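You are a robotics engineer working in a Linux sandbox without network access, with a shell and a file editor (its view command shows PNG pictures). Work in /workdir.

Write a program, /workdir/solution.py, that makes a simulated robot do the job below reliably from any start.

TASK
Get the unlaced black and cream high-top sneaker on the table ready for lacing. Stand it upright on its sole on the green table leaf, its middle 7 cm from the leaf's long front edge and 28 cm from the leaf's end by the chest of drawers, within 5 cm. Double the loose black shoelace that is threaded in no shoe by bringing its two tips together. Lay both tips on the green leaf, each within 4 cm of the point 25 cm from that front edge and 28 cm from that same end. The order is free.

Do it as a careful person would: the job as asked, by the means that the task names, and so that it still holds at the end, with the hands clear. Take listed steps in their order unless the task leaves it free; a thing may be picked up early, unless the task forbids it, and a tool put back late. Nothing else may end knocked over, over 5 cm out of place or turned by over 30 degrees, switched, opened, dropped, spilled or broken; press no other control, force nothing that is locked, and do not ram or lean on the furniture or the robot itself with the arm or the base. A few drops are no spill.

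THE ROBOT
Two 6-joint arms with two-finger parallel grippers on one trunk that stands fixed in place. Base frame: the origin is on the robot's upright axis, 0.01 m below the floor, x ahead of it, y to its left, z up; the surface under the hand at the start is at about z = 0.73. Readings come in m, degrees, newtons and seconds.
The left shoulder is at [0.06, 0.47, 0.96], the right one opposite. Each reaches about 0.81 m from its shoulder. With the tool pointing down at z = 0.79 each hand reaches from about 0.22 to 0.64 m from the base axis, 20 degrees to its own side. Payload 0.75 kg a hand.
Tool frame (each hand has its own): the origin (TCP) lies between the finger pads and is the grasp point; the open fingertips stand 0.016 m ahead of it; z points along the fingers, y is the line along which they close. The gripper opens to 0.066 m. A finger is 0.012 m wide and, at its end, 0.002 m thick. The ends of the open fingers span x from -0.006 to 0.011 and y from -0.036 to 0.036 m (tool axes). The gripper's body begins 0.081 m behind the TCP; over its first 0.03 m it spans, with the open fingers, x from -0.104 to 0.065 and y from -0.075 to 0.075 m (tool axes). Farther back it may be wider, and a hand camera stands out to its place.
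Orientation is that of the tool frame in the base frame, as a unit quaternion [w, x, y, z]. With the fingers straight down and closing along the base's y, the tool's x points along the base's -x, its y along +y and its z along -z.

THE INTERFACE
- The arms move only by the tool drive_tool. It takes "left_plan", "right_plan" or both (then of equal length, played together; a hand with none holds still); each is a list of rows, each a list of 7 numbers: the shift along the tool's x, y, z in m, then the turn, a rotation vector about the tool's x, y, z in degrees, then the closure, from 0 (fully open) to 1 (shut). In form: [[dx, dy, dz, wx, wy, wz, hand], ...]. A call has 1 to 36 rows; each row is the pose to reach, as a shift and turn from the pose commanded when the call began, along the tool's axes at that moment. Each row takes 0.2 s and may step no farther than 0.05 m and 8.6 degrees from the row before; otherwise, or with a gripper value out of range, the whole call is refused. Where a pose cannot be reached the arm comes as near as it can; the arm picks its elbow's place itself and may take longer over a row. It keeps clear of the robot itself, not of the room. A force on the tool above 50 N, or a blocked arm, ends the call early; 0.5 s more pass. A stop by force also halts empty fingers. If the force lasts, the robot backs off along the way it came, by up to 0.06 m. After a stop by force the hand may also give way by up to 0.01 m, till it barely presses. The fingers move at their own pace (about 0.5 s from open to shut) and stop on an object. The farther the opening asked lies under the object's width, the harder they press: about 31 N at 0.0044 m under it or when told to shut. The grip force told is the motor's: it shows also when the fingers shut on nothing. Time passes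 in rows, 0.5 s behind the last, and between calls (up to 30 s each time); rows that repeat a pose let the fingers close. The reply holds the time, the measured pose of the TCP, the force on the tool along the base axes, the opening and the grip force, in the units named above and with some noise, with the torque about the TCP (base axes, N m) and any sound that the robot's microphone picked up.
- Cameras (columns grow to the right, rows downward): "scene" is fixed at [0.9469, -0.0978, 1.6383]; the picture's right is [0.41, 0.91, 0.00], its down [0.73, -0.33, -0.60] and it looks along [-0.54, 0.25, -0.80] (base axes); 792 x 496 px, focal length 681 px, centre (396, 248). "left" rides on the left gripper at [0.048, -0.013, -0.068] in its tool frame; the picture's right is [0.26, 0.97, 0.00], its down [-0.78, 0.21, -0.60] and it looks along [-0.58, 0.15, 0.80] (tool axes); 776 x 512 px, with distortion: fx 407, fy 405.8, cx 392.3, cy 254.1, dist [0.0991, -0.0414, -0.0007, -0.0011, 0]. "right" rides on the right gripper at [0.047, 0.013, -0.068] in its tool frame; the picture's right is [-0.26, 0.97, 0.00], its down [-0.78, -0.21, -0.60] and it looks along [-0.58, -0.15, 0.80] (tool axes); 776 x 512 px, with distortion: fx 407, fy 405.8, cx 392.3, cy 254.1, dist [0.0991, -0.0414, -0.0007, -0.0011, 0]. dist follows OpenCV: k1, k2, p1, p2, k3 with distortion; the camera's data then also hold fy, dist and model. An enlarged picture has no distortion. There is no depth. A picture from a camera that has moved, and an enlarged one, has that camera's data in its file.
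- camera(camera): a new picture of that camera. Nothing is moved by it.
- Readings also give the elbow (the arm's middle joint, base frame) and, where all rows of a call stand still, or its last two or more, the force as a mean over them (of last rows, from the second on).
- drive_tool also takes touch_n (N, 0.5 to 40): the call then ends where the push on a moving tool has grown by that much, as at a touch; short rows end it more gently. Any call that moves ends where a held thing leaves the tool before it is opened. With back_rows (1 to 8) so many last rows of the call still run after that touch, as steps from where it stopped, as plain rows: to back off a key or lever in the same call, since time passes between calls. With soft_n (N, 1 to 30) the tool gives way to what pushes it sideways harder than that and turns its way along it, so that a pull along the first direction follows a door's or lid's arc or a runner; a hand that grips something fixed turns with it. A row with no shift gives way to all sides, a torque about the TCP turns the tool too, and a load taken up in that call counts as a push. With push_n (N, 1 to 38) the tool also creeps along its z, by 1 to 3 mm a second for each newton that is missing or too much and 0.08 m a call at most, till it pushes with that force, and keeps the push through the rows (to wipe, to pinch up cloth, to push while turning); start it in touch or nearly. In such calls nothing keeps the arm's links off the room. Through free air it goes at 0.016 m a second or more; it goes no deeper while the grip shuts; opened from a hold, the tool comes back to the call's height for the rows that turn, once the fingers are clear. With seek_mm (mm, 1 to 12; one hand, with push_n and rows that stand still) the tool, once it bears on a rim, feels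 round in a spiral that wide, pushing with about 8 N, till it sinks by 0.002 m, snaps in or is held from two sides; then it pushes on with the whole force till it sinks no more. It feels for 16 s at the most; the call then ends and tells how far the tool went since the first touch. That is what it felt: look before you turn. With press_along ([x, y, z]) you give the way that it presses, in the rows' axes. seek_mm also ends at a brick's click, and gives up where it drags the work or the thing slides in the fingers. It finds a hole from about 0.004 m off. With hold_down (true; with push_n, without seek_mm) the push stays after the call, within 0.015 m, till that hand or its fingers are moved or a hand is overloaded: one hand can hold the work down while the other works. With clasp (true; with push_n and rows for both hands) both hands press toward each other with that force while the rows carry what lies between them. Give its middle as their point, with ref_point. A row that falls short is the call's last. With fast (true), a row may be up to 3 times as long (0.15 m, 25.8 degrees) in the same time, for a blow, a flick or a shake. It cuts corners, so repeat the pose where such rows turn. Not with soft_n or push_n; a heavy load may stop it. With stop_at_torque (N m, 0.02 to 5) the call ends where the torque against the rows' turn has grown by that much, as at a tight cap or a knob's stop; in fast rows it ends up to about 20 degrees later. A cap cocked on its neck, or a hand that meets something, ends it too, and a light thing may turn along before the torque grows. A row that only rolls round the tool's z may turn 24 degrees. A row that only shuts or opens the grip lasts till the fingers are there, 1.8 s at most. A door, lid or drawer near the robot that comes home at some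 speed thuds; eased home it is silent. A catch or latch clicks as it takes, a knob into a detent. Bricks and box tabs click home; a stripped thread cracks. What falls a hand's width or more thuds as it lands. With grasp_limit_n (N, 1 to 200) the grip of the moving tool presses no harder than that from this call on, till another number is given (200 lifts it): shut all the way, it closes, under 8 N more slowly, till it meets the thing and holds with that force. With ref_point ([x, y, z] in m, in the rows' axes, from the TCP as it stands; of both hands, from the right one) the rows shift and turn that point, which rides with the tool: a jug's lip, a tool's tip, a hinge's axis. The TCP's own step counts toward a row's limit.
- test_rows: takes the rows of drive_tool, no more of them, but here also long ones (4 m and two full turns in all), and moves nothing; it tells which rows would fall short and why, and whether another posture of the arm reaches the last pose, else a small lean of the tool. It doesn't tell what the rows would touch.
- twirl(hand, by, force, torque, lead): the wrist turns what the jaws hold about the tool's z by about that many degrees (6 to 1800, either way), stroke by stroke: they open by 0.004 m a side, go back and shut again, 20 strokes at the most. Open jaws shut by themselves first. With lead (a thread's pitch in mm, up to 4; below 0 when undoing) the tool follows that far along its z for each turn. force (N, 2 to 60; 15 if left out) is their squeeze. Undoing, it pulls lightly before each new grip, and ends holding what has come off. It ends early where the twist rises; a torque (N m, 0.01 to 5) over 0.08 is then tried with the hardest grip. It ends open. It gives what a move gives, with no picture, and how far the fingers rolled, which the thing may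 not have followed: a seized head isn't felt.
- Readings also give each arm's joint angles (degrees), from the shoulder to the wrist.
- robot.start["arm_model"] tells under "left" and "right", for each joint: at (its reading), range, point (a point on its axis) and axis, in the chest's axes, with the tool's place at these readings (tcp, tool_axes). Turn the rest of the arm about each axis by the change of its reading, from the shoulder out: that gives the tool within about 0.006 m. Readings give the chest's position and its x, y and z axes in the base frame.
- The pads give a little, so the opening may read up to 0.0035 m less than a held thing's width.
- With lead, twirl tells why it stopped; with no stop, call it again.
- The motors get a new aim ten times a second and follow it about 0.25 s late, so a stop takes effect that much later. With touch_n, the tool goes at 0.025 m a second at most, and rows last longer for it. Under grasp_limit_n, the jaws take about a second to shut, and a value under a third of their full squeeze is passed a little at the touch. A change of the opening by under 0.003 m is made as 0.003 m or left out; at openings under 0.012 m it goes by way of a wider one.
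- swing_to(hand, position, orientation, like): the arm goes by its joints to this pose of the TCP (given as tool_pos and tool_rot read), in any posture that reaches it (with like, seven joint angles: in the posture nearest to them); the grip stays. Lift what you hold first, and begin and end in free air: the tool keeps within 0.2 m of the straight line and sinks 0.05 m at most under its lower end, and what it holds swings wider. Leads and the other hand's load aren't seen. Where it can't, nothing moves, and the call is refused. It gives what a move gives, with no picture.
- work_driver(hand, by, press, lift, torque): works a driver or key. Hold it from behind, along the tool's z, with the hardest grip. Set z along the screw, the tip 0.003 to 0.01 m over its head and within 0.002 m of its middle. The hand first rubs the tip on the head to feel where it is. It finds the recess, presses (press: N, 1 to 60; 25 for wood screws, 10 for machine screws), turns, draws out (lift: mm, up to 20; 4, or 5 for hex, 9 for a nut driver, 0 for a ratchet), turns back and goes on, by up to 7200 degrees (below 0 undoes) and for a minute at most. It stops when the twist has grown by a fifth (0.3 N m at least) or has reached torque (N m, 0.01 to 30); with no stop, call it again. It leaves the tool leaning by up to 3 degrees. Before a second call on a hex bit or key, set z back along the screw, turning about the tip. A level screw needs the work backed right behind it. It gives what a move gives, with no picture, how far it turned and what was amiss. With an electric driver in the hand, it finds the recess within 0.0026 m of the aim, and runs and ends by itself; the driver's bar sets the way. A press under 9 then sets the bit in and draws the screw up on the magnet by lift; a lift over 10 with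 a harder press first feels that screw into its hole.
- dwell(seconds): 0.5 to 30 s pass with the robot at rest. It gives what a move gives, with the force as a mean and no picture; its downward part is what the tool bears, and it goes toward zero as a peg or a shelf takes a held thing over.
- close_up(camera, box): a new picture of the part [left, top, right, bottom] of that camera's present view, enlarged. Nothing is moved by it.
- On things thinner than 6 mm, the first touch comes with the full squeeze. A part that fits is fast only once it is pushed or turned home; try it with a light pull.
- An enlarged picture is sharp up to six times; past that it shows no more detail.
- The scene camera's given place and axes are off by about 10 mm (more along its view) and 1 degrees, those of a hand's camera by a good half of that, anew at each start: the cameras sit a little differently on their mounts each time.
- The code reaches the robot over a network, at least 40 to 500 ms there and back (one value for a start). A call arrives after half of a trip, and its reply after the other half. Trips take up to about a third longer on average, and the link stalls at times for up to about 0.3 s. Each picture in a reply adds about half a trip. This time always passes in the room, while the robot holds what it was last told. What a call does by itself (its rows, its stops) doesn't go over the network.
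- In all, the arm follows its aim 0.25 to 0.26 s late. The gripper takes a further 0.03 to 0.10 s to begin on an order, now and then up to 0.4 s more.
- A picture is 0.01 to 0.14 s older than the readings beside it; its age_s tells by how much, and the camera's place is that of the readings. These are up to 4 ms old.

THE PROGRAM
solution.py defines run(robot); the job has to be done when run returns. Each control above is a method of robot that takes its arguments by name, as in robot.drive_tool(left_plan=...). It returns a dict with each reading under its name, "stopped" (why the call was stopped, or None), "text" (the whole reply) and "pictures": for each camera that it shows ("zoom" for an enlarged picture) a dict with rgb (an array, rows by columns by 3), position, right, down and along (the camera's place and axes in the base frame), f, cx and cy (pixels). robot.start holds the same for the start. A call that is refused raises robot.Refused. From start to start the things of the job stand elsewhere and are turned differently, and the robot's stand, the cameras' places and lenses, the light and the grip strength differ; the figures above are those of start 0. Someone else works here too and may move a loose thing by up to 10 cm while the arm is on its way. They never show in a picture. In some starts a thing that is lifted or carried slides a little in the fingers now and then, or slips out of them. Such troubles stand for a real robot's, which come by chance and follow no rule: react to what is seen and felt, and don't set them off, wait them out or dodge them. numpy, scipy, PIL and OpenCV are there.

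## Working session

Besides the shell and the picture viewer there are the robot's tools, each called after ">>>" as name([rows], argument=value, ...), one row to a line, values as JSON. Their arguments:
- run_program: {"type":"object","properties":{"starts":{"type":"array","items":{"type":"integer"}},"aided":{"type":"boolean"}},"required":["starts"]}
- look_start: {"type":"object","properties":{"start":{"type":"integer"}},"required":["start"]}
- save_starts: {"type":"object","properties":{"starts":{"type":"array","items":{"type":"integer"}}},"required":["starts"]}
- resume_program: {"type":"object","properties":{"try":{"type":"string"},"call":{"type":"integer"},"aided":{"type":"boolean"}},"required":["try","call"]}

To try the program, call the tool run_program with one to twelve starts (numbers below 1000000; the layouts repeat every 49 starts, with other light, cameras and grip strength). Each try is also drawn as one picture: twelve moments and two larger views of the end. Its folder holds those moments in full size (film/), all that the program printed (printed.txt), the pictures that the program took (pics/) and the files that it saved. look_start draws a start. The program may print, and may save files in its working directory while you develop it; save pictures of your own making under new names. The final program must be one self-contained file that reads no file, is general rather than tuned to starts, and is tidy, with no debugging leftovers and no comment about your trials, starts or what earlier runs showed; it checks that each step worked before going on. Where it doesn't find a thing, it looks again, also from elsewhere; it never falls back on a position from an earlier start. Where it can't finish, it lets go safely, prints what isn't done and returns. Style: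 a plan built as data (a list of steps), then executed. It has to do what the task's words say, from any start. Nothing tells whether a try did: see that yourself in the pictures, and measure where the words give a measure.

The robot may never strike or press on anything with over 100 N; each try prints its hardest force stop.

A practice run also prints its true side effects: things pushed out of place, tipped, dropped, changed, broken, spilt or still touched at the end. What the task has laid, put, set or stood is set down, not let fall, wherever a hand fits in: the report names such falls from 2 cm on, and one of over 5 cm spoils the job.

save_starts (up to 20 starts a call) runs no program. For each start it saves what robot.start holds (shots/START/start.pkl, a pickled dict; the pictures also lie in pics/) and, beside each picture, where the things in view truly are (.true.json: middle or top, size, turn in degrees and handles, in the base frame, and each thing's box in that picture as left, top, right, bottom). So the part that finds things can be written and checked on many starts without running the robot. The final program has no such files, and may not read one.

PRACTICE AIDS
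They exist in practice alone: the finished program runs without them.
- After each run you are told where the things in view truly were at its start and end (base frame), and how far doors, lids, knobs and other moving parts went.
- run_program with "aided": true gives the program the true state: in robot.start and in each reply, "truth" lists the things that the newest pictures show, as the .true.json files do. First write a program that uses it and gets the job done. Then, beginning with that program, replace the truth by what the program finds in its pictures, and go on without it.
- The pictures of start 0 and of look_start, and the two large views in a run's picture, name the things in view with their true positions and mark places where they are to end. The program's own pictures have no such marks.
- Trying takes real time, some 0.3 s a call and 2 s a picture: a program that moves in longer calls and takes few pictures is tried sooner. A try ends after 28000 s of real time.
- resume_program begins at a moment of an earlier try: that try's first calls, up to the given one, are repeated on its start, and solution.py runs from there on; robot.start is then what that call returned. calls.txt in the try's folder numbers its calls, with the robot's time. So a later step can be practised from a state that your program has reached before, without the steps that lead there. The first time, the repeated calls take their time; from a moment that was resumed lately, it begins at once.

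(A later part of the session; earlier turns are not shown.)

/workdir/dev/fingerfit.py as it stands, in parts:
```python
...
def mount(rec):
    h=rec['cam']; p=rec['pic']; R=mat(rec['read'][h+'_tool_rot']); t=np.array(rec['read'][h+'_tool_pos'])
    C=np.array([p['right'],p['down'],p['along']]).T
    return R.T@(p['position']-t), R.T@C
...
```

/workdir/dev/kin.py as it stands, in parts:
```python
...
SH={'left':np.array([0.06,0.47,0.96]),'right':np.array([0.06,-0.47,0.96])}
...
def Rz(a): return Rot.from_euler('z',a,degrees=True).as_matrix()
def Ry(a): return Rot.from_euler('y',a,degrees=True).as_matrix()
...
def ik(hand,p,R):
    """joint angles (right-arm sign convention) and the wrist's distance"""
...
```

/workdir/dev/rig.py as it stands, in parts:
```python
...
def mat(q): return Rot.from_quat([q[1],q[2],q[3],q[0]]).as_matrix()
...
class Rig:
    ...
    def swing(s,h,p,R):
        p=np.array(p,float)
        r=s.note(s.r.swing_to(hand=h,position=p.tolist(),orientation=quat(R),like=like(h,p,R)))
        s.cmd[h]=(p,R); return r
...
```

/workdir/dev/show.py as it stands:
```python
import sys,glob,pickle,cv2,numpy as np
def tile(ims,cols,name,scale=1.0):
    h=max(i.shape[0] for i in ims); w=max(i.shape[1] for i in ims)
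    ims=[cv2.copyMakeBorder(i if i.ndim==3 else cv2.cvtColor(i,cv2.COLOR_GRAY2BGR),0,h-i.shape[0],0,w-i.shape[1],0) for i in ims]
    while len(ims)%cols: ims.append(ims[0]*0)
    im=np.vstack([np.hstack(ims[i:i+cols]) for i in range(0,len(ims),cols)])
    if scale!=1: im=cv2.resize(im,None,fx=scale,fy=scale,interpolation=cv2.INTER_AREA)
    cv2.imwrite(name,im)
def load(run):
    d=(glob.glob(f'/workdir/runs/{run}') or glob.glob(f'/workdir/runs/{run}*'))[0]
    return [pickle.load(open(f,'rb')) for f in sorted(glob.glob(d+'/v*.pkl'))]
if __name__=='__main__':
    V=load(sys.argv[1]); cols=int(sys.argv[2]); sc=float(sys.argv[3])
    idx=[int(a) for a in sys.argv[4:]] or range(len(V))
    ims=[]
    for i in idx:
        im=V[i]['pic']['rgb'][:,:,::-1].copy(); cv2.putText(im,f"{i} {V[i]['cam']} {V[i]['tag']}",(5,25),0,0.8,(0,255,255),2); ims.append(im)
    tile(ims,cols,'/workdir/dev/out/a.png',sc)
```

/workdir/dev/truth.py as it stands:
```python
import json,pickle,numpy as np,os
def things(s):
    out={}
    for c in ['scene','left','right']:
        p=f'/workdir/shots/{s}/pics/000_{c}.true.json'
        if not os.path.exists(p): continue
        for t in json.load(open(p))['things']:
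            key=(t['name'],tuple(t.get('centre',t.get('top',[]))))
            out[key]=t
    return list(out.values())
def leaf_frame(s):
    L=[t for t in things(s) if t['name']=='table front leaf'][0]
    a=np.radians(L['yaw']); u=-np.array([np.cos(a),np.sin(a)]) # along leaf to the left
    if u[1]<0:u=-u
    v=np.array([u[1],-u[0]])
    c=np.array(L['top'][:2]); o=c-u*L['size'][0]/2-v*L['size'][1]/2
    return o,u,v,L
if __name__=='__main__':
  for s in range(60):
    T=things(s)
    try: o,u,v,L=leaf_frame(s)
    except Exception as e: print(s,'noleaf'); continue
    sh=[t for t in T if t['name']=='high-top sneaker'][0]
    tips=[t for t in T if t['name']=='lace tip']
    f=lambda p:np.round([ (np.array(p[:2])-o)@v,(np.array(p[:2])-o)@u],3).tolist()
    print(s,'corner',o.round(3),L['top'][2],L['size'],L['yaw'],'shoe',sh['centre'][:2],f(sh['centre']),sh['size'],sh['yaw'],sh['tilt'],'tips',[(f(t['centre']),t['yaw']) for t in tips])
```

```bash
cd /workdir; cat > dev/vis.py <<'E'
import numpy as np, cv2
from scipy.optimize import least_squares, minimize
from scipy.spatial.transform import Rotation as Rot
GREEN_FRONT, GREEN_BACK, GREEN_END = 0.010, 0.290, 0.010
def frame(R,p):
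    T=np.eye(4); T[:3,:3]=R; T[:3,3]=p; return T
def apply(T,P): return np.asarray(P)@T[:3,:3].T+T[:3,3]
inv=np.linalg.inv
def turn(v): return Rot.from_rotvec(v).as_matrix()
def planar(x,y,yaw,z=0): return frame(turn([0,0,yaw]),[x,y,z])
def sample(im,q,outside=0):
    q=np.asarray(q,np.float32); flat=q.reshape(-1,2); n=len(flat); w=1024
    pad=np.vstack([flat,np.zeros((-n%w,2),np.float32)]).reshape(-1,w,2)
    out=cv2.remap(im,pad,None,cv2.INTER_LINEAR,borderValue=(outside,)*4)
    return out.reshape(-1,*im.shape[2:])[:n].reshape(q.shape[:-1]+im.shape[2:])
def blur(im,s): return cv2.GaussianBlur(im,(0,0),s)
def cam_pose(pic):
    R=np.array([pic['right'],pic['down'],pic['along']],float).T
    return frame(Rot.from_matrix(R).as_matrix(),pic['position'])
class Lens:
    def __init__(s,pic):
        s.f=np.array([pic['f'],pic.get('fy',pic['f'])]); s.c=np.array([pic['cx'],pic['cy']])
        s.dist=np.array(pic.get('dist',np.zeros(5)),float); s.shape=pic['rgb'].shape[:2]
    def pixel(s,P):
        z=np.maximum(P[...,2],1e-3); x,y=P[...,0]/z,P[...,1]/z
        k1,k2,p1,p2,k3=s.dist; r=np.minimum(x*x+y*y,1.5); k=1+r*(k1+r*(k2+r*k3))
        return np.stack([x*k+2*p1*x*y+p2*(r+2*x*x),y*k+2*p2*x*y+p1*(r+2*y*y)],-1)*s.f+s.c
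    def ray(s,q):
        K=np.array([[s.f[0],0,s.c[0]],[0,s.f[1],s.c[1]],[0,0,1]])
        if len(q)==0: return np.zeros((0,3))
        xy=cv2.undistortPoints(np.asarray(q,float).reshape(-1,1,2),K,s.dist).reshape(-1,2)
        return np.c_[xy,np.ones(len(xy))]
FM=np.array([0.0086,0.0329,-0.0012,0.0328,0.2508,0.2922,-0.2719,0.051])
def finger_outline(opening,m=None,n=12):
    m=FM if m is None else m
    A=np.array([m[0],m[1],0.016]);B=np.array([m[2],m[3],0.016])
    t=np.linspace(0,0.045,n)[:,None]
    P=np.vstack([A+t[::-1]*[m[4],m[5],-1],B+t*[m[6],m[7],-1]])
    P[:,1]+=opening/2-0.033
    return np.array([P*[1,-1,1],P])
def finger_mask(lens,mount,opening,margin=0):
    mask=np.zeros(lens.shape,np.uint8)
    for side,P in zip((-1,1),finger_outline(opening)):
        q=lens.pixel(apply(inv(mount),P))
        ends=[q[-1]+(q[-1]-q[-2])/np.linalg.norm(q[-1]-q[-2])*600,[lens.c[0]+side*1500,1500],q[0]+(q[0]-q[1])/np.linalg.norm(q[0]-q[1])*600]
        cv2.fillPoly(mask,[np.vstack([q,ends]).round().astype(np.int32)],1)
    if margin: mask=cv2.dilate(mask,cv2.getStructuringElement(cv2.MORPH_ELLIPSE,(2*margin+1,)*2))
    return mask>0
class View:
    def __init__(s,pic,mount,opening=0.066):
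        s.pic=pic; s.lens=Lens(pic); s.read=cam_pose(pic); s.opening=opening; s.pose=None
        s.rgb=rgb=blur(pic['rgb'].astype(np.float32),0.7)
        fingers=finger_mask(s.lens,mount,opening)
        s.lum=rgb.mean(2); log=np.log(rgb+4)
        neutral=np.median((log-log[...,:1])[fingers],axis=0)
        chroma=log[...,1]-log[...,0]-neutral[1]
        s.yellow=log[...,0]-log[...,2]+neutral[2]
        leaf=(blur(chroma,2)>0.12)&~fingers&(s.lum<110)
        s.level=np.median(s.lum[leaf]) if leaf.sum()>500 else 50.
        s.cref=np.median(chroma[leaf]) if leaf.sum()>500 else 0.28
        s.green=(chroma/s.cref).astype(np.float32)
        s.bright=np.clip((s.lum/s.level-1.2)/1.2,0,1).astype(np.float32)
        s.free=~finger_mask(s.lens,mount,opening,6)
    def pixel(s,P): return s.lens.pixel(apply(inv(s.pose),P))
def fit_mount(views,mount,m=None):
    lens=views[0].lens
    out=np.mean([np.maximum(np.clip(v.green,0,1),v.bright) for v in views],0)
    def score(d,im,gap):
        P=finger_outline(0.066,m)
        q=lens.pixel((P-mount[:3,3]-np.asarray(d)[...,None,None,:])@mount[:3,:3])
        mid=(q[...,1:,:]+q[...,:-1,:])/2; t=q[...,1:,:]-q[...,:-1,:]; t/=np.linalg.norm(t,axis=-1,keepdims=True)
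        n=np.stack([t[...,1],-t[...,0]],-1)*np.array([1,-1])[:,None,None]
        r=sample(im,mid+gap*n,np.nan)-sample(im,mid-gap*n,np.nan)
        w=np.ones(r.shape[-1]); w[len(w)//2]=4
        return (np.nan_to_num(np.minimum(r,0.5))*w).sum((-1,-2))
    g=np.linspace(-0.016,0.016,25); D=np.stack(np.meshgrid(g,g,g),-1).reshape(-1,3)
    d=D[np.argmax(score(D,blur(out,3),6))]
    for sig,gap in ((2.5,4),(1.2,2)):
        im=blur(out,sig)
        f=minimize(lambda x:-score(x,im,gap),d,method='Nelder-Mead',options=dict(initial_simplex=d+np.vstack([np.zeros(3),np.eye(3)*0.0007]),xatol=2e-5,fatol=1e-3)); d=f.x
    return d,-f.fun
def leaf_edges(v):
    lum=v.lum/v.level
    e=cv2.Canny(np.clip(lum*50,0,255).astype(np.uint8),40,90,L2gradient=True)>0
    y,x=np.nonzero(e&v.free); q=np.c_[x,y].astype(np.float32)
    sm=blur(lum,1.5); n=np.c_[cv2.Sobel(sm,-1,1,0)[y,x],cv2.Sobel(sm,-1,0,1)[y,x]]
    n/=np.linalg.norm(n,axis=1,keepdims=True)+1e-9
    g=blur(v.green,1.5)
    ok=(sample(g,q-5*n)>0.5)&(sample(lum,q-5*n)<1.7)&(sample(v.bright,q+3*n)>0.5)&(sample(g,q+3*n)<0.5)&(sample(v.yellow.astype(np.float32),q+3*n)<0.12)
    q,n=q[ok],n[ok]; k=max(1,len(q)//500); q,n=q[::k],n[::k]
    t=np.c_[-n[:,1],n[:,0]]
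    return q,v.lens.ray(q),v.lens.ray(q+3*t)
def on_plane(T,rays,z=0):
    d=rays@T[:3,:3].T
    return T[:3,3]+d*((z-T[2,3])/np.minimum(d[:,2:],-0.05))
def edge_misfit(T,a,b,cos=0.95):
    """signed distance (m) to the edge that has the same direction; nan for none"""
    P=on_plane(T,a); t=on_plane(T,b)-P; t/=np.linalg.norm(t,axis=1,keepdims=True)
    kind=np.select([t[:,1]>cos,t[:,1]<-cos,t[:,0]<-cos],[0,1,2],-1)
    return P,kind
def dist(P,kind): return np.choose(np.maximum(kind,0),[P[:,0]-GREEN_FRONT,P[:,0]-GREEN_BACK,P[:,1]-GREEN_END])
def rough_leaf(views,z=0.72):
    best=(-1,None)
    for yaw in np.radians(np.arange(-70,71,2)):
        L=planar(0,0,yaw,z); along,across=[],[]
        for v in views:
            P,kind=edge_misfit(inv(L)@v.read,*v.edges[1:],cos=0.99); d=dist(P,kind)
            across+=list(d[(kind==0)|(kind==1)]); along+=list(d[kind==2])
        bins=np.arange(-1,1,0.005); peak=[]; score=0
        for d in (across,along):
            h=np.convolve(np.histogram(d,bins)[0],np.bartlett(19),'same'); peak.append(bins[h.argmax()]); score+=np.sqrt(h.max())
        if score>best[0]: best=(score,L@planar(*peak,0))
    return best[1]
def register(v,guess,sp=0.01,sr=np.radians(3),reach=7):
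    a,b=v.edges[1:]
    def pose(x): return frame(turn(x[:3])@guess[:3,:3],guess[:3,3]+x[3:])
    best=(-1,None)
    g=np.radians(np.arange(-reach,reach+0.1,1.0))
    for rx in g:
        for ry in g:
            x=np.array([rx,ry,0,0,0,0]); P,kind=edge_misfit(pose(x),a,b); rng=np.linalg.norm(P-guess[:3,3],axis=1)
            w=np.exp(-(dist(P,kind)/rng/0.03)**2)
            sc=sum(np.sqrt(w[kind==k].sum()) for k in range(3))-0.5*(rx*rx+ry*ry)/sr**2
            if sc>best[0]: best=(sc,x)
    x=best[1]
    for gate in (0.07,0.03,0.012,0.006):
        P,kind=edge_misfit(pose(x),a,b); rng=np.linalg.norm(P-guess[:3,3],axis=1)
        ok=(kind>=0)&(np.abs(dist(P,kind))<gate*rng)
        def res(x): 
            r=dist(on_plane(pose(x),a[ok]),kind[ok])/rng[ok]/(gate/3)
            return np.r_[r/(1+r*r)**0.25*0.3*max(1,gate/0.012),x[:3]/sr,x[3:]/sp]
        x=least_squares(res,x,x_scale=0.01).x
    v.pose=pose(x); v.inliers=[int((ok&(kind==k)).sum()) for k in range(3)]
    v.rms=float(np.sqrt(np.mean((dist(on_plane(v.pose,a[ok]),kind[ok])/rng[ok])**2))*407) if ok.any() else 0
    v.ok=ok; v.kind=kind
    return x
E
cat > dev/t_reg.py <<'E'
import sys; sys.path.insert(0,'/workdir/dev')
from show import *
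from vis import *
import vis
from rig import mat
from truth import leaf_frame
np.set_printoptions(precision=1,suppress=True,linewidth=200)
S=[0,1,3,4,6,9,17,20,28,33,40,45]
def nominal(s,h):
    d=pickle.load(open(f'/workdir/shots/{s}/start.pkl','rb'))
    return inv(frame(mat(d[h+'_tool_rot']),d[h+'_tool_pos']))@cam_pose(d['pictures'][h]), d['pictures'][h]
def true_leaf(s):
    o,u,v,L=leaf_frame(s); return planar(o[0],o[1],np.arctan2(v[1],v[0]),L['top'][2])
def prep(s,run=None):
    recs=load(run or f'007_start{s}'); views=[]; mounts={}
    for h in ('right','left'):
        M,p0=nominal(s%49,h)
        vs=[View(r['pic'],M) for r in recs if r['cam']==h]
        d,sc=fit_mount(vs[:2]+[View(p0,M)] if s<49 else vs[:2],M); M2=M.copy(); M2[:3,3]+=d; mounts[h]=(M,M2,d,sc)
        for r in recs:
            if r['cam']!=h: continue
            v=View(r['pic'],M2); v.hand=h; v.rec=r; v.tool=v.read@inv(M); v.read=v.tool@M2; v.edges=leaf_edges(v); views.append(v)
    return views,mounts
if __name__=='__main__':
    ims=[]; D=[]
    for s in S:
        views,mounts=prep(s); D+=[(h,m[2]) for h,m in mounts.items()]
        L=rough_leaf(views); T=true_leaf(s)
        print(s,'mount',[(m[2]*1000,round(m[3],1)) for m in mounts.values()],'rough',(L-T)[:2,3]*1000,np.degrees(Rot.from_matrix((inv(T)@L)[:3,:3]).as_rotvec())[2].round(1))
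        for v in views:
            register(v,inv(L)@v.read,sp=0.03)
            tool=T@v.pose@inv(mounts[v.hand][1])
            print('   ',v.hand[0],v.inliers,round(v.rms,2),'dp',(tool-v.tool)[:3,3]*1000,'dr',Rot.from_matrix(tool[:3,:3]@v.tool[:3,:3].T).as_rotvec(degrees=True),round(v.level),round(v.cref,2))
        for v in views[1::2]:
            im=v.pic['rgb'][:,:,::-1].copy(); im[~v.free]//=2; im[~v.free]+=np.array([40,0,0],np.uint8)
            for q,o,k in zip(v.edges[0].astype(int),v.ok,v.kind): cv2.circle(im,tuple(map(int,q)),2,[(0,255,0),(0,255,255),(255,255,0)][k] if o else (0,0,255),-1)
            ims.append(im)
    tile(ims[:12],4,'/workdir/dev/out/a.png',0.55)
    for h in ('left','right'): print(h,np.mean([d for k,d in D if k==h],0)*1000,np.std([d for k,d in D if k==h],0)*1000)
E
time python3 dev/t_reg.py
```

```text
0 mount [(array([-0.7,  0.1, -3.9]), np.float64(22.2)), (array([ 2.7,  2. , -7.1]), np.float64(24.1))] rough [ -2.9 -19.2] 2.0
    r [245, 154, 147] 0.34 dp [ -2.    8.3 -13.3] dr [-0.1 -0.3  1.6] 65 0.27
    r [121, 233, 143] 0.37 dp [ -2.9   5.3 -13.6] dr [-0.3 -0.7  1.1] 67 0.29
    l [260, 345, 84] 0.32 dp [  6.7   1.2 -17.7] dr [ 3.3 -1.5 -3. ] 59 0.26
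    l [48, 238, 149] 0.35 dp [  4.6  12.7 -26.8] dr [ 1.9 -1.9 -3.2] 54 0.25
1 mount [(array([ 7.7, -2.2, -7.2]), np.float64(17.1)), (array([-2.7,  7.2,  0.7]), np.float64(23.0))] rough [-11.8  10. ] -3.0
    r [284, 168, 140] 0.36 dp [  3.2   7.6 -14. ] dr [-0.7 -2.1  1.6] 60 0.31
    r [192, 286, 92] 0.34 dp [  3.3   5.5 -13.6] dr [-1.  -2.   1.4] 60 0.34
    l [371, 203, 61] 0.35 dp [ -8.6  -3.1 -14.5] dr [-2.4  3.  -0.4] 58 0.34
    l [127, 350, 141] 0.37 dp [ -2.8   2.9 -13.6] dr [-2.5  3.3  0.3] 52 0.32
3 mount [(array([ 2.6,  9.4, -4.2]), np.float64(13.6)), (array([-6.8, -1.4,  0. ]), np.float64(23.7))] rough [-2.9  7.8] -0.0
    r [0, 218, 254] 0.38 dp [ -1.3  -4.5 -12.4] dr [-1.6 -2.1  1.2] 53 0.28
    r [0, 449, 81] 0.34 dp [  6.3 -10.9  -8.7] dr [-0.9 -1.1  0.9] 50 0.29
    l [0, 682, 207] 0.34 dp [ -5.6 -15.1 -14. ] dr [-0.8 -0.  -1.8] 42 0.32
    l [0, 392, 267] 0.36 dp [ -6.8 -14.  -10.5] dr [-0.2 -0.4 -1.4] 39 0.29
4 mount [(array([-1.5, -1.9, -2.7]), np.float64(18.8)), (array([ 1.8, -3.2, -5.6]), np.float64(23.7))] rough [-16.3  -1.9] -2.0
    r [245, 258, 147] 0.36 dp [  3.7   9.6 -14.6] dr [-0.1 -1.9 -3.1] 56 0.29
    r [98, 398, 67] 0.34 dp [  6.5   9.8 -16.9] dr [ 0.3 -0.3 -1.9] 55 0.32
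    l [334, 286, 102] 0.35 dp [ -0.6  -2.4 -17.6] dr [0.2 0.3 1.7] 50 0.32
    l [84, 411, 151] 0.35 dp [ -1.5  -2.7 -17.7] dr [-0.   0.8  1.3] 47 0.3
6 mount [(array([-4.1, -2.5,  0.2]), np.float64(18.8)), (array([-5.5,  1.5,  1.5]), np.float64(22.0))] rough [ -1.9 -31. ] 2.0
    r [4, 523, 270] 0.38 dp [ 2.  19.1 -3.1] dr [0.4 0.7 0.9] 55 0.24
    r [0, 806, 61] 0.35 dp [  3.3  19.8 -18.9] dr [-0.7  0.6  0.8] 50 0.26
    l [56, 472, 0] 0.39 dp [ 23.7  26.5 -16. ] dr [ 3.3 -0.7 -3. ] 49 0.27
    l [0, 710, 207] 0.34 dp [  7.4  35.2 -29.9] dr [ 1.9 -2.8 -2.9] 49 0.27
9 mount [(array([ 4.9,  1. , -8.4]), np.float64(24.5)), (array([-8.8,  0.6, -1.8]), np.float64(21.2))] rough [-12.2   8.7] -0.0
    r [230, 152, 143] 0.35 dp [  6.5   7.7 -15.5] dr [-1.8 -1.   2.7] 72 0.23
    r [102, 279, 127] 0.34 dp [  1.8   6.2 -16.3] dr [-2.2 -1.8  2.3] 68 0.24
    l [155, 268, 97] 0.34 dp [ -7.7 -11.2  -6.3] dr [-2.5 -3.3  0.6] 49 0.3
    l [84, 548, 37] 0.36 dp [ 10.  -22.6 -10.6] dr [-2. -0. -0.] 54 0.27
17 mount [(array([ 7. , -1.3, -2.5]), np.float64(21.9)), (array([  1.2,   1.7, -12.2]), np.float64(20.2))] rough [  3.6 -11.8] -0.0
    r [257, 418, 124] 0.26 dp [  3.6   2.4 -19.3] dr [-2.2  0.8  1.5] 57 0.27
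    r [140, 260, 96] 0.26 dp [  2.    1.  -20.7] dr [-2.3  0.4  1.4] 53 0.27
    l [225, 464, 0] 0.22 dp [ -5.   11.4 -18.6] dr [0.5 0.  0.6] 57 0.26
    l [152, 405, 192] 0.28 dp [ -0.7  -1.8 -17.8] dr [ 0.8 -0.3  0.3] 53 0.25
20 mount [(array([-0.3,  0.9, -5.1]), np.float64(19.1)), (array([-3.8,  1.1,  4.8]), np.float64(18.7))] rough [12.5 -5.8] 1.0
    r [292, 149, 143] 0.36 dp [  3.2  -1.4 -20.2] dr [-0.6  2.4  0.7] 82 0.25
    r [175, 275, 130] 0.3 dp [  0.7  -1.7 -18.9] dr [-0.6  2.   0.4] 63 0.29
    l [202, 239, 52] 0.34 dp [  0.    0.2 -16.1] dr [-0.7  0.5 -1.5] 55 0.31
    l [66, 261, 146] 0.35 dp [  2.1   2.6 -16. ] dr [-0.4  0.3 -0.9] 57 0.3
28 mount [(array([ 2. , -4.1,  1.8]), np.float64(16.9)), (array([ 1.2, -1.8,  5.3]), np.float64(22.4))] rough [-13.   25.6] -3.0
    r [154, 447, 289] 0.42 dp [  0.5   1.4 -16.3] dr [-2.3 -1.4  0.4] 71 0.27
    r [0, 366, 101] 0.45 dp [ -2.3 -11.6 -14.9] dr [-0.6 -1.5  0.7] 61 0.3
    l [116, 370, 107] 0.39 dp [ -6.8  -1.6 -13.9] dr [-2.6  3.7  1. ] 49 0.3
    l [38, 313, 145] 0.44 dp [ -3.5   1.8 -14.5] dr [-2.8  4.1  1. ] 50 0.28
33 mount [(array([ 5.6, -1. , -8.4]), np.float64(19.8)), (array([ 5.7,  7.5, -8. ]), np.float64(24.9))] rough [-10.  -15.4] -1.0
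    r [298, 139, 139] 0.34 dp [  8.3   9.2 -10.3] dr [-0.1 -1.4  0.5] 64 0.25
    r [153, 286, 109] 0.36 dp [  3.    8.  -12.1] dr [-0.1 -1.5  0.7] 54 0.28
    l [335, 346, 37] 0.35 dp [  0.6   0.4 -17.6] dr [-0.1  1.  -1. ] 57 0.31
    l [92, 300, 136] 0.34 dp [  0.2   2.9 -17.4] dr [ 0.1  0.8 -0.6] 52 0.3
40 mount [(array([ 3. , -0.5, -0.7]), np.float64(14.9)), (array([-3. , -5.9, -1.7]), np.float64(22.8))] rough [-11.9 -40.6] 1.0
    r [335, 240, 145] 0.35 dp [ -3.8   2.8 -15.9] dr [ 3.6  2.9 -3.6] 72 0.26
    r [144, 264, 47] 0.35 dp [ -8.    0.7 -13.1] dr [ 4.2  2.6 -3.3] 49 0.29
    l [342, 301, 71] 0.35 dp [  5.5  -3.6 -12.2] dr [ 1.5 -2.2 -1.5] 49 0.29
    l [85, 379, 154] 0.36 dp [ -2.2  -2.9 -12.6] dr [ 1.5 -2.9 -1.3] 43 0.28
45 mount [(array([ 0.9,  6. , -2.6]), np.float64(21.5)), (array([ 5.2, -1.4, -8. ]), np.float64(21.6))] rough [-6.  50.5] -4.0
    r [0, 463, 260] 0.39 dp [  0.9  -5.1 -29. ] dr [-0.2 -2.3 -0.3] 74 0.24
    r [0, 346, 84] 0.36 dp [  0.9 -13.  -17.6] dr [ 1.2 -1.2  0.3] 60 0.25
    l [0, 359, 128] 0.35 dp [ -9.8 -41.6 -11.4] dr [-0.   1.1  4.1] 44 0.3
    l [0, 558, 242] 0.37 dp [ -7.3 -43.4 -19.3] dr [-0.2  1.9  3.3] 43 0.27
left [-1.1  0.7 -2.7] [4.5 3.7 5.3]
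right [ 2.3  0.3 -3.7] [3.5 3.6 3.1]
real	0m10.594s
user	0m9.968s
sys	0m0.657s
```

```bash
cd /workdir; cat > dev/t2.py <<'E'
from t_reg import *
rows=[]
for s in S:
    views,mounts=prep(s); L=rough_leaf(views); T=true_leaf(s)
    for v in views:
        register(v,inv(L)@v.read,sp=0.03)
        if min(v.inliers)<40: continue
        for t in v.rec['truth']:
            if t['name'] in('lace tip','tin lid') and 'box' in t:
                b=t['box']; P=apply(inv(T),t['centre'])
                if min(b)<=0 or b[2]>=775 or b[3]>=511: continue
                Q=on_plane(v.pose,v.lens.ray([[(b[0]+b[2])/2,(b[1]+b[3])/2]]),P[2])[0]
                rows.append([*P[:2],*Q[:2]])
r=np.array(rows); print(len(r))
np.set_printoptions(precision=4)
for k in (0,1):
    c=np.polyfit(r[:,2+k],r[:,k],1); print(c,np.std(np.polyval(c,r[:,2+k])-r[:,k]))
E
cd dev; python3 t2.py
```

```text
0Traceback (most recent call last):
  File "/workdir/dev/t2.py", line 17, in <module>
    c=np.polyfit(r[:,2+k],r[:,k],1); print(c,np.std(np.polyval(c,r[:,2+k])-r[:,k]))
                 ~^^^^^^^
IndexError: too many indices for array: array is 1-dimensional, but 2 were indexed
```

```bash
cd /workdir; ls runs/007_start0/pics; python3 -c "
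import sys; sys.path.insert(0,'dev')
from show import *
print(load('007_start0')[1]['truth'][:4])"; cat runs/007_start0/pics/*7*true* | head -c 600
```

```text
000_left.json
000_left.png
000_right.json
000_right.png
000_scene.json
000_scene.png
007_right.json
007_right.png
010_right.json
010_right.png
014_left.json
014_left.png
016_left.json
016_left.png
019_scene.json
019_scene.png
[{'name': 'high-top sneaker', 'centre': [0.531, 0.126, 0.805], 'size': [0.288, 0.107, 0.151], 'yaw': -8.0, 'tilt': 0, 'foot_top_z': [0.73, 0.881]}, {'name': 'table front leaf', 'top': [0.327, 0.387, 0.73], 'size': [1.195, 0.3], 'yaw': -86.0}, {'name': 'lace tip', 'centre': [0.468, 0.337, 0.731], 'size': [0.022, 0.003, 0.003], 'yaw': 79.0, 'tilt': 2, 'foot_top_z': [0.73, 0.733]}, {'name': 'lace tip', 'centre': [0.487, -0.075, 0.731], 'size': [0.022, 0.003, 0.003], 'yaw': 134.0, 'tilt': 2, 'foot_top_z': [0.73, 0.733]}]cat: 'runs/007_start0/pics/*7*true*': No such file or directory
```

```bash
cd /workdir/dev; cat > t2.py <<'E'
from t_reg import *
import json
rows=[]
for s in range(60):
    d=pickle.load(open(f'/workdir/shots/{s}/start.pkl','rb')); p=d['pictures']['scene']
    if p['position'][2]<1.4: continue
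    v=View.__new__(View); v.lens=Lens(p); rgb=blur(p['rgb'].astype(np.float32),0.7); v.lum=rgb.mean(2); log=np.log(rgb+4)
    neutral=np.median((log-log[...,:1])[v.lum>np.percentile(v.lum,85)],axis=0); ch=log[...,1]-log[...,0]-neutral[1]; v.yellow=log[...,0]-log[...,2]+neutral[2]
    leaf=(blur(ch,2)>0.15)&(v.lum<110); v.level=np.median(v.lum[leaf]); v.green=(ch/np.median(ch[leaf])).astype(np.float32); v.bright=np.clip((v.lum/v.level-1.2)/1.2,0,1).astype(np.float32); v.free=v.lum>-1
    e=leaf_edges(v); T=true_leaf(s); C=inv(T)@cam_pose(p)
    th=[t for t in json.load(open(f'/workdir/shots/{s}/pics/000_scene.true.json'))['things'] if 'box' in t and t['name'] in('lace tip','tin lid','shoe wax tin') and min(t['box'])>0 and t['box'][2]<790 and t['box'][3]<495]
    X=apply(inv(T),[t['centre'] for t in th]) if th else np.zeros((0,3)); q=np.array([[(t['box'][0]+t['box'][2])/2,(t['box'][1]+t['box'][3])/2] for t in th])
    if len(th)<2: continue
    pose=lambda x: frame(turn(x[:3])@C[:3,:3],C[:3,3]+x[3:])
    x=least_squares(lambda x:np.r_[(v.lens.pixel(apply(inv(pose(x)),X))-q).ravel(),x[:3]/0.015,x[3:]/0.01],np.zeros(6),x_scale=0.01).x
    P,kind=edge_misfit(pose(x),*e[1:]); dd=dist(P,kind); ok=(np.abs(dd)<0.03)&(P[:,1]<0.55)
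    rows.append([np.median(P[ok&(kind==k),k//2]) if (ok&(kind==k)).sum()>15 else np.nan for k in range(3)])
r=np.array(rows)*1000; print(len(r),np.nanmedian(r,0),np.nanstd(r,0),np.nanmedian(r[:,1]-r[:,0]),np.nanstd(r[:,1]-r[:,0]))
E
python3 t2.py
```

```text
6 [  5.  294.6   0.7] [2.7 3.4 1.1] 290.22893585216445 2.9242821329198563
```

View /workdir/dev/out/a.png

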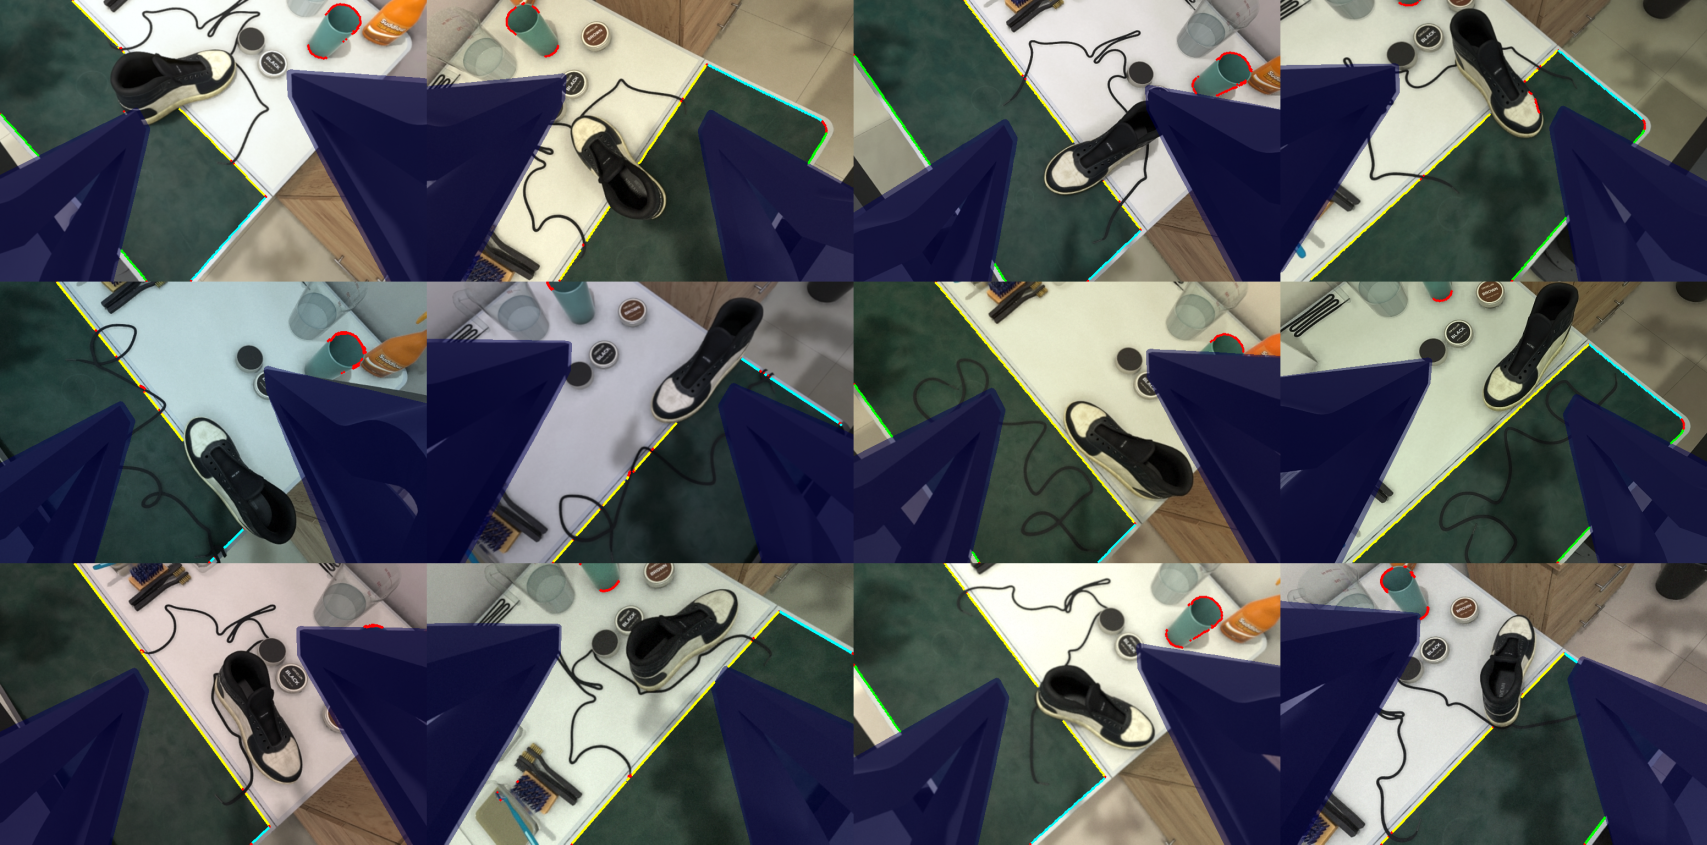

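```bash
cd /workdir/dev; sed -i 's/^GREEN_FRONT, GREEN_BACK, GREEN_END = .*/GREEN_FRONT, GREEN_BACK, GREEN_END = 0.005, 0.295, 0.003/' vis.py
cat > atlas.py <<'E'
from vis import *
import kin
def joint_axes(hand,tool):
    j,_=kin.ik(hand,tool[:3,3],tool[:3,:3]); sh=kin.SH[hand]
    wrist=tool[:3,3]-kin.HAND*tool[:3,2]
    side=kin.Rz(j[0])[:,1]; F=kin.Rz(j[0])@kin.Ry(j[1]+j[2]); fore=F[:,2]
    return [(sh,np.array([0,0,1.])),(sh,side),(wrist-kin.FORE*fore,side),(wrist,fore),(wrist,(F@kin.Rz(j[3]))[:,1]),(wrist,tool[:3,2])]
def bent(axes,tool,delta):
    for (p,a),d in reversed(list(zip(axes,delta))):
        R=turn(a*d); tool=frame(R,p-R@p)@tool
    return tool
SIG_J=np.radians([0.5,0.5,0.7,2,1.5,3.5]); SIG_V=np.radians([0.15,0.2,0.25,0.6,0.6,0.8])
class Atlas:
    def __init__(s,leaf):
        s.x=np.r_[leaf[:3,3],np.arctan2(leaf[1,0],leaf[0,0]),np.zeros(12)]
        s.cov=np.diag(np.r_[0.04,0.04,0.02,0.08,SIG_J,SIG_J]**2); s.mount={}
    def leaf(s,x=None):
        x=s.x if x is None else x; return planar(x[0],x[1],x[3],x[2])
    def sl(s,h): return slice(4,10) if h=='left' else slice(10,16)
    def true(s,h,tool): return inv(s.leaf())@bent(joint_axes(h,tool),tool,s.x[s.sl(h)])
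    def register(s,v):
        a,b=v.edges[1:]; axes=joint_axes(v.hand,v.tool); mount=s.mount[v.hand]
        root=np.zeros((25,25)); root[:16,:16]=np.linalg.cholesky(s.cov); root[16:,16:]=np.diag(np.r_[SIG_V,[0.001]*3]); x0=np.r_[s.x,np.zeros(9)]
        def pose(z):
            x=x0+root@z
            T=inv(s.leaf(x))@bent(axes,v.tool,x[s.sl(v.hand)]+x[16:22])@mount; T[:3,3]+=x[22:]; return T
        z=np.zeros(25); v.prior=pose(z)
        for gate in (0.12,0.06,0.025,0.012,0.006):
            T=pose(z); P,kind=edge_misfit(T,a,b); rng=np.linalg.norm(P-T[:3,3],axis=1)
            ok=(kind>=0)&(np.abs(dist(P,kind))<gate*rng)
            def res(z):
                r=dist(on_plane(pose(z),a[ok]),kind[ok])/rng[ok]/(gate/3)
                return np.r_[r/(1+r*r)**0.25*0.35*max(1,gate/0.012),z]
            for it in range(2):
                r=res(z); J=np.array([(res(z+e)-r)/1e-3 for e in np.eye(25)*1e-3]).T
                H=J.T@J; z=z-np.linalg.solve(H,J.T@r)
        s.x=(x0+root@z)[:16]; s.cov=(root@inv(H)@root.T)[:16,:16]
        v.pose=pose(z); v.z=z; v.inliers=[int((ok&(kind==k)).sum()) for k in range(3)]; v.ok=ok; v.kind=kind
        v.rms=float(np.sqrt(np.mean((dist(on_plane(v.pose,a[ok]),kind[ok])/rng[ok])**2))*407) if ok.any() else 0
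E
cat > t3.py <<'E'
from t_reg import *
from atlas import *
import sys
def solve(s,run=None,verbose=False):
    views,mounts=prep(s,run); L=rough_leaf(views[:4] if run is None else views); A=Atlas(L); A.mount={h:m[1] for h,m in mounts.items()}
    for v in views:
        A.register(v)
        if verbose: print('  ',v.hand[0],v.inliers,round(v.rms,2),'innov',(v.pose-v.prior)[:3,3]*1000,Rot.from_matrix(v.pose[:3,:3]@v.prior[:3,:3].T).as_rotvec(degrees=True),'z',v.z[16:22],round(v.z@v.z,1))
    return views,A
if __name__=='__main__':
  for s,run in [(27,'006')]+[(s,None) for s in S]:
    views,A=solve(s,run,run is not None); T=true_leaf(s)
    g=np.array([0.25,0.28,0])
    print(s,'goal err',(apply(A.leaf(),g)-apply(T,g))*1000,np.degrees(A.x[3]-np.arctan2(T[1,0],T[0,0])).round(1),'L',np.degrees(A.x[4:10]),'R',np.degrees(A.x[10:]),[round(v.rms,2) for v in views],[round(v.z@v.z) for v in views])
E
time python3 t3.py 2>&1 | sed 's/np.float64//g'
```

```text
   r [0, 180, 207] 0.32 innov [-14.9 -18.1   2.2] [ 3.1  1.  -0.3] z [-0.  -0.1 -0.2  0.1 -0.5 -0.1] 3.6
   r [233, 156, 153] 0.36 innov [ 5.9 -1.2 -1.5] [-0.1 -0.3 -0.2] z [ 0.  -0.  -0.1  0.1 -0.2 -0.1] 0.4
   r [114, 302, 123] 0.35 innov [-1.5  1.3  0.3] [ 0.2 -0.1  0.3] z [ 0.1  0.1 -0.   0.1 -0.2 -0.1] 0.3
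   r [242, 129, 147] 0.36 innov [ 0.1 -1.   0.1] [-0.1 -0.2 -0. ] z [-0.1 -0.1 -0.  -0.2 -0.  -0. ] 0.2
   r [206, 160, 180] 0.26 innov [-1.1  0.8 -0.2] [ 0.   0.1 -0.2] z [ 0.1  0.1  0.1  0.2 -0.1  0.2] 0.2
   l [392, 253, 0] 0.26 innov [-4.1  1.   0.3] [ 0.8 -0.3  1.3] z [-0.  -0.  -0.  -0.1  0.1 -0.1] 0.8
   l [376, 217, 38] 0.4 innov [1.2 3.  2.5] [-0.3  0.2  0. ] z [ 0.1 -0.3 -0.2 -0.1  0.  -0. ] 1.0
   l [83, 364, 167] 0.35 innov [2.5 1.6 0.2] [-0.   0.2  0.1] z [ 0.2 -0.   0.   0.   0.   0. ] 0.5
   l [289, 214, 0] 0.27 innov [0.6 0.4 0.3] [-0.2 -0.1  0.4] z [ 0.1  0.  -0.  -0.1 -0.3 -0.2] 0.3
27 goal err [2.2 3.1 0.6] 1.1 L [ 0.3 -0.3 -0.1  0.3  0.9 -0.8] R [-0.1 -0.3 -0.2  2.  -1.7 -1.3] [0.32, 0.36, 0.35, 0.36, 0.26, 0.26, 0.4, 0.35, 0.27] [4, 0, 0, 0, 0, 1, 1, 1, 0]
0 goal err [ 3.6  4.7 -2.6] 1.5 L [0.1 0.  0.1 2.3 0.9 2.7] R [ 0.1  0.1 -0.1  1.3 -0.8 -3.4] [0.36, 0.38, 0.34, 0.36] [2, 0, 2, 0]
1 goal err [ 2.4 -2.5 -1.3] 1.4 L [ 0.3 -0.4 -0.3 -2.5  1.  -1.8] R [-0.1 -0.1 -0.1  0.2 -1.  -3.9] [0.37, 0.34, 0.37, 0.4] [3, 1, 3, 3]
3 goal err [ 5.1 42.6 25.9] 1.3 L [ 0.1 -0.  -0.1  0.4  0.1  0.7] R [ 0.2  0.  -0.4  0.2 -2.5 -2.9] [0.4, 0.34, 0.35, 0.36] [3, 0, 2, 1]
4 goal err [ 4.7 -2.5 -2.5] 1.4 L [-0.2  0.3 -0.2  2.1  0.5 -3.7] R [ 0.3  0.6 -0.2 -2.2 -1.7  1.6] [0.37, 0.35, 0.38, 0.37] [5, 6, 6, 1]
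6 goal err [ 2.4  9.5 -1.7] 0.9 L [ 0.1 -0.1  0.   3.7  1.7  3.5] R [ 0.1  0.1 -0.2  2.2 -1.8 -2.1] [0.38, 0.36, 0.37, 0.35] [6, 1, 6, 0]
9 goal err [13.  -0.1 -0.3] 0.3 L [-0.3 -0.1 -0.4  1.3 -3.  -1.1] R [ 0.1  0.2 -0.4 -0.9 -0.7 -3.8] [0.36, 0.35, 0.37, 0.37] [2, 0, 7, 2]
17 goal err [ 0.1 -2.5 -3.2] -0.2 L [-0.2 -0.   0.2  1.   0.3 -0.4] R [-0.1  0.2  0.1  0.3  1.4 -1.9] [0.28, 0.27, 0.23, 0.29] [3, 1, 1, 1]
20 goal err [-3.7 -0.5  0.2] 0.6 L [ 0.4 -0.5  0.1 -1.2  0.4  1.2] R [-0.5 -0.4 -0.1  2.   1.9 -1.9] [0.42, 0.31, 0.41, 0.37] [2, 2, 6, 1]
28 goal err [ 0.  -1.8 -3.4] 1.7 L [ 0.3 -0.3 -0.1 -1.9  1.2 -3.6] R [-0.1  0.   0.1 -0.6  0.3 -3.1] [0.44, 0.45, 0.41, 0.46] [4, 2, 4, 2]
33 goal err [-0.2 -4.5 -1.5] 0.8 L [ 0.1 -0.1  0.  -0.6  0.7  0.3] R [-0.  -0.1 -0.3 -0.1 -0.8 -1.9] [0.34, 0.37, 0.36, 0.35] [2, 2, 1, 1]
40 goal err [8.2 6.8 0.3] 1.5 L [ 0.1 -0.4 -0.3  2.7  0.1  0.7] R [-0.3  0.1 -0.3  2.2 -1.1  2.8] [0.37, 0.35, 0.37, 0.37] [7, 2, 4, 1]
45 goal err [ 2.8 23.6 25. ] 0.6 L [ 0.2  0.  -0.2  0.2 -0.5 -5. ] R [ 0.2  0.1 -0.3 -0.7 -2.  -0.5] [0.42, 0.35, 0.36, 0.38] [7, 1, 3, 1]
real	0m9.881s
user	0m9.653s
sys	0m0.450s
```

```bash
cd /workdir/dev; python3 - <<'E'
from show import *
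ims=[]
for s,i in [(3,0),(3,2),(45,0),(45,2),(6,0),(6,2)]:
    im=load(f'007_start{s}')[i]['pic']['rgb'][:,:,::-1]
    ims.append((255*(im/255.)**0.5).astype(np.uint8))
tile(ims,3,'out/a.png',0.75)
E
```

```text
(no output)
```

View /workdir/dev/out/a.png

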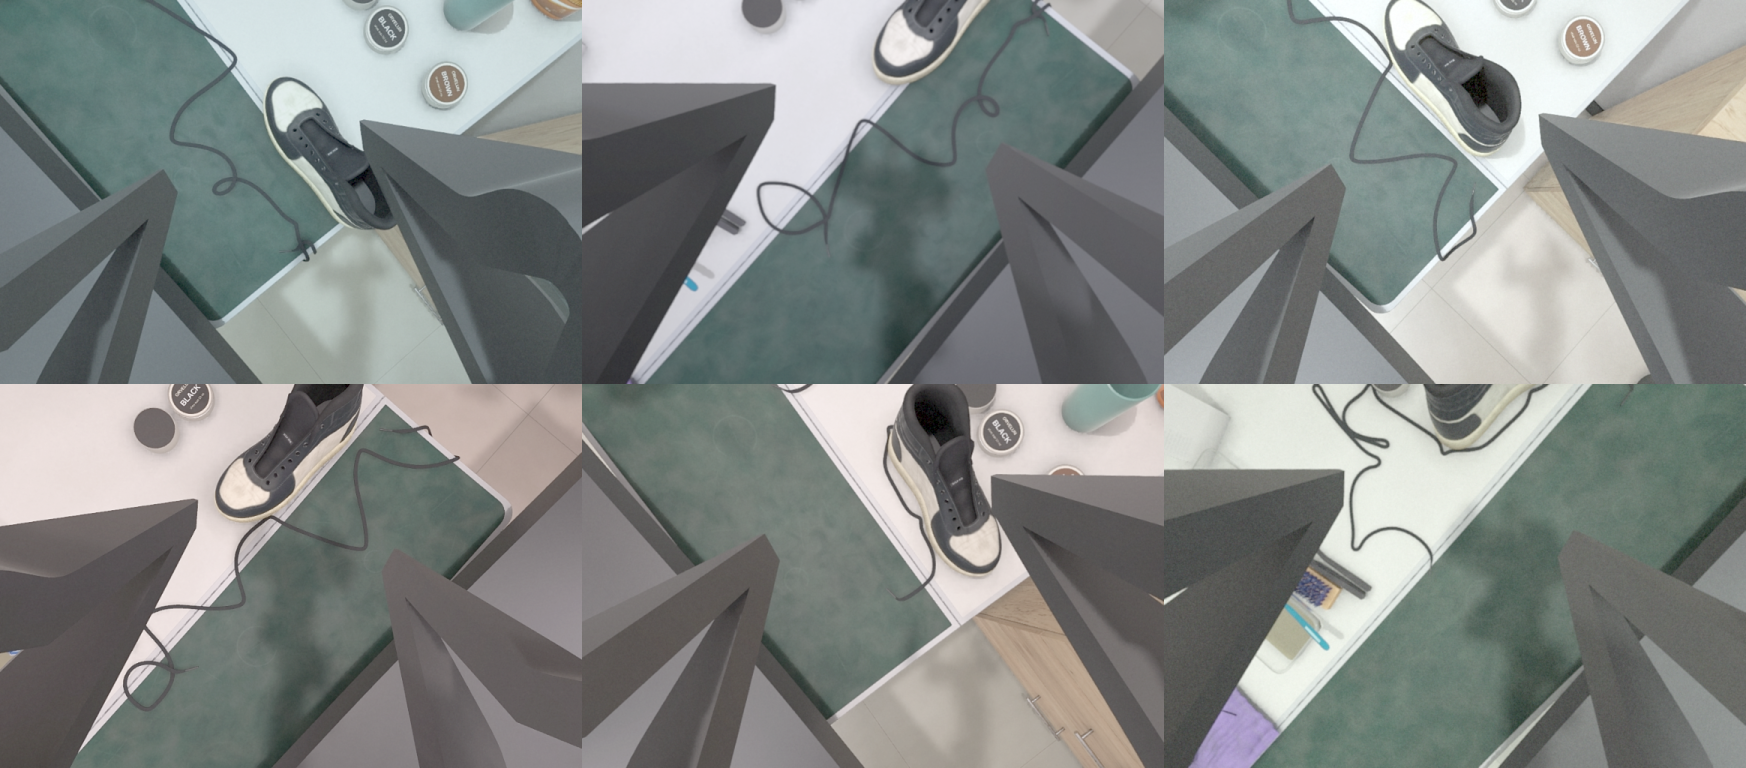

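```bash
cd /workdir/dev; python3 - <<'E'
import re
src=open('t2.py').read()
src=src[:src.index("    th=[t for")].replace("    if p['position'][2]<1.4: continue\n","")
src+='''    P,kind=edge_misfit(C,*e[1:]); dd=dist(P,kind); ok=(np.abs(dd)<0.05); row=[]
    for k in range(3):
        m=ok&(kind==k)
        if m.sum()<30: row.append(np.nan); continue
        l=cv2.fitLine(P[m,:2].astype(np.float32),cv2.DIST_HUBER,0.002,0.01,0.01).ravel(); row.append((np.degrees(np.arctan2(l[1],l[0]))+45)%90-45)
    rows.append(row)
r=np.array(rows); print(np.nanmedian(r,0),np.nanstd(r,0),np.isfinite(r).sum(0))
'''
exec(src)
E
```

```text
[0.  0.2 0.3] [0.9 0.9 0.7] [53 60 59]
```

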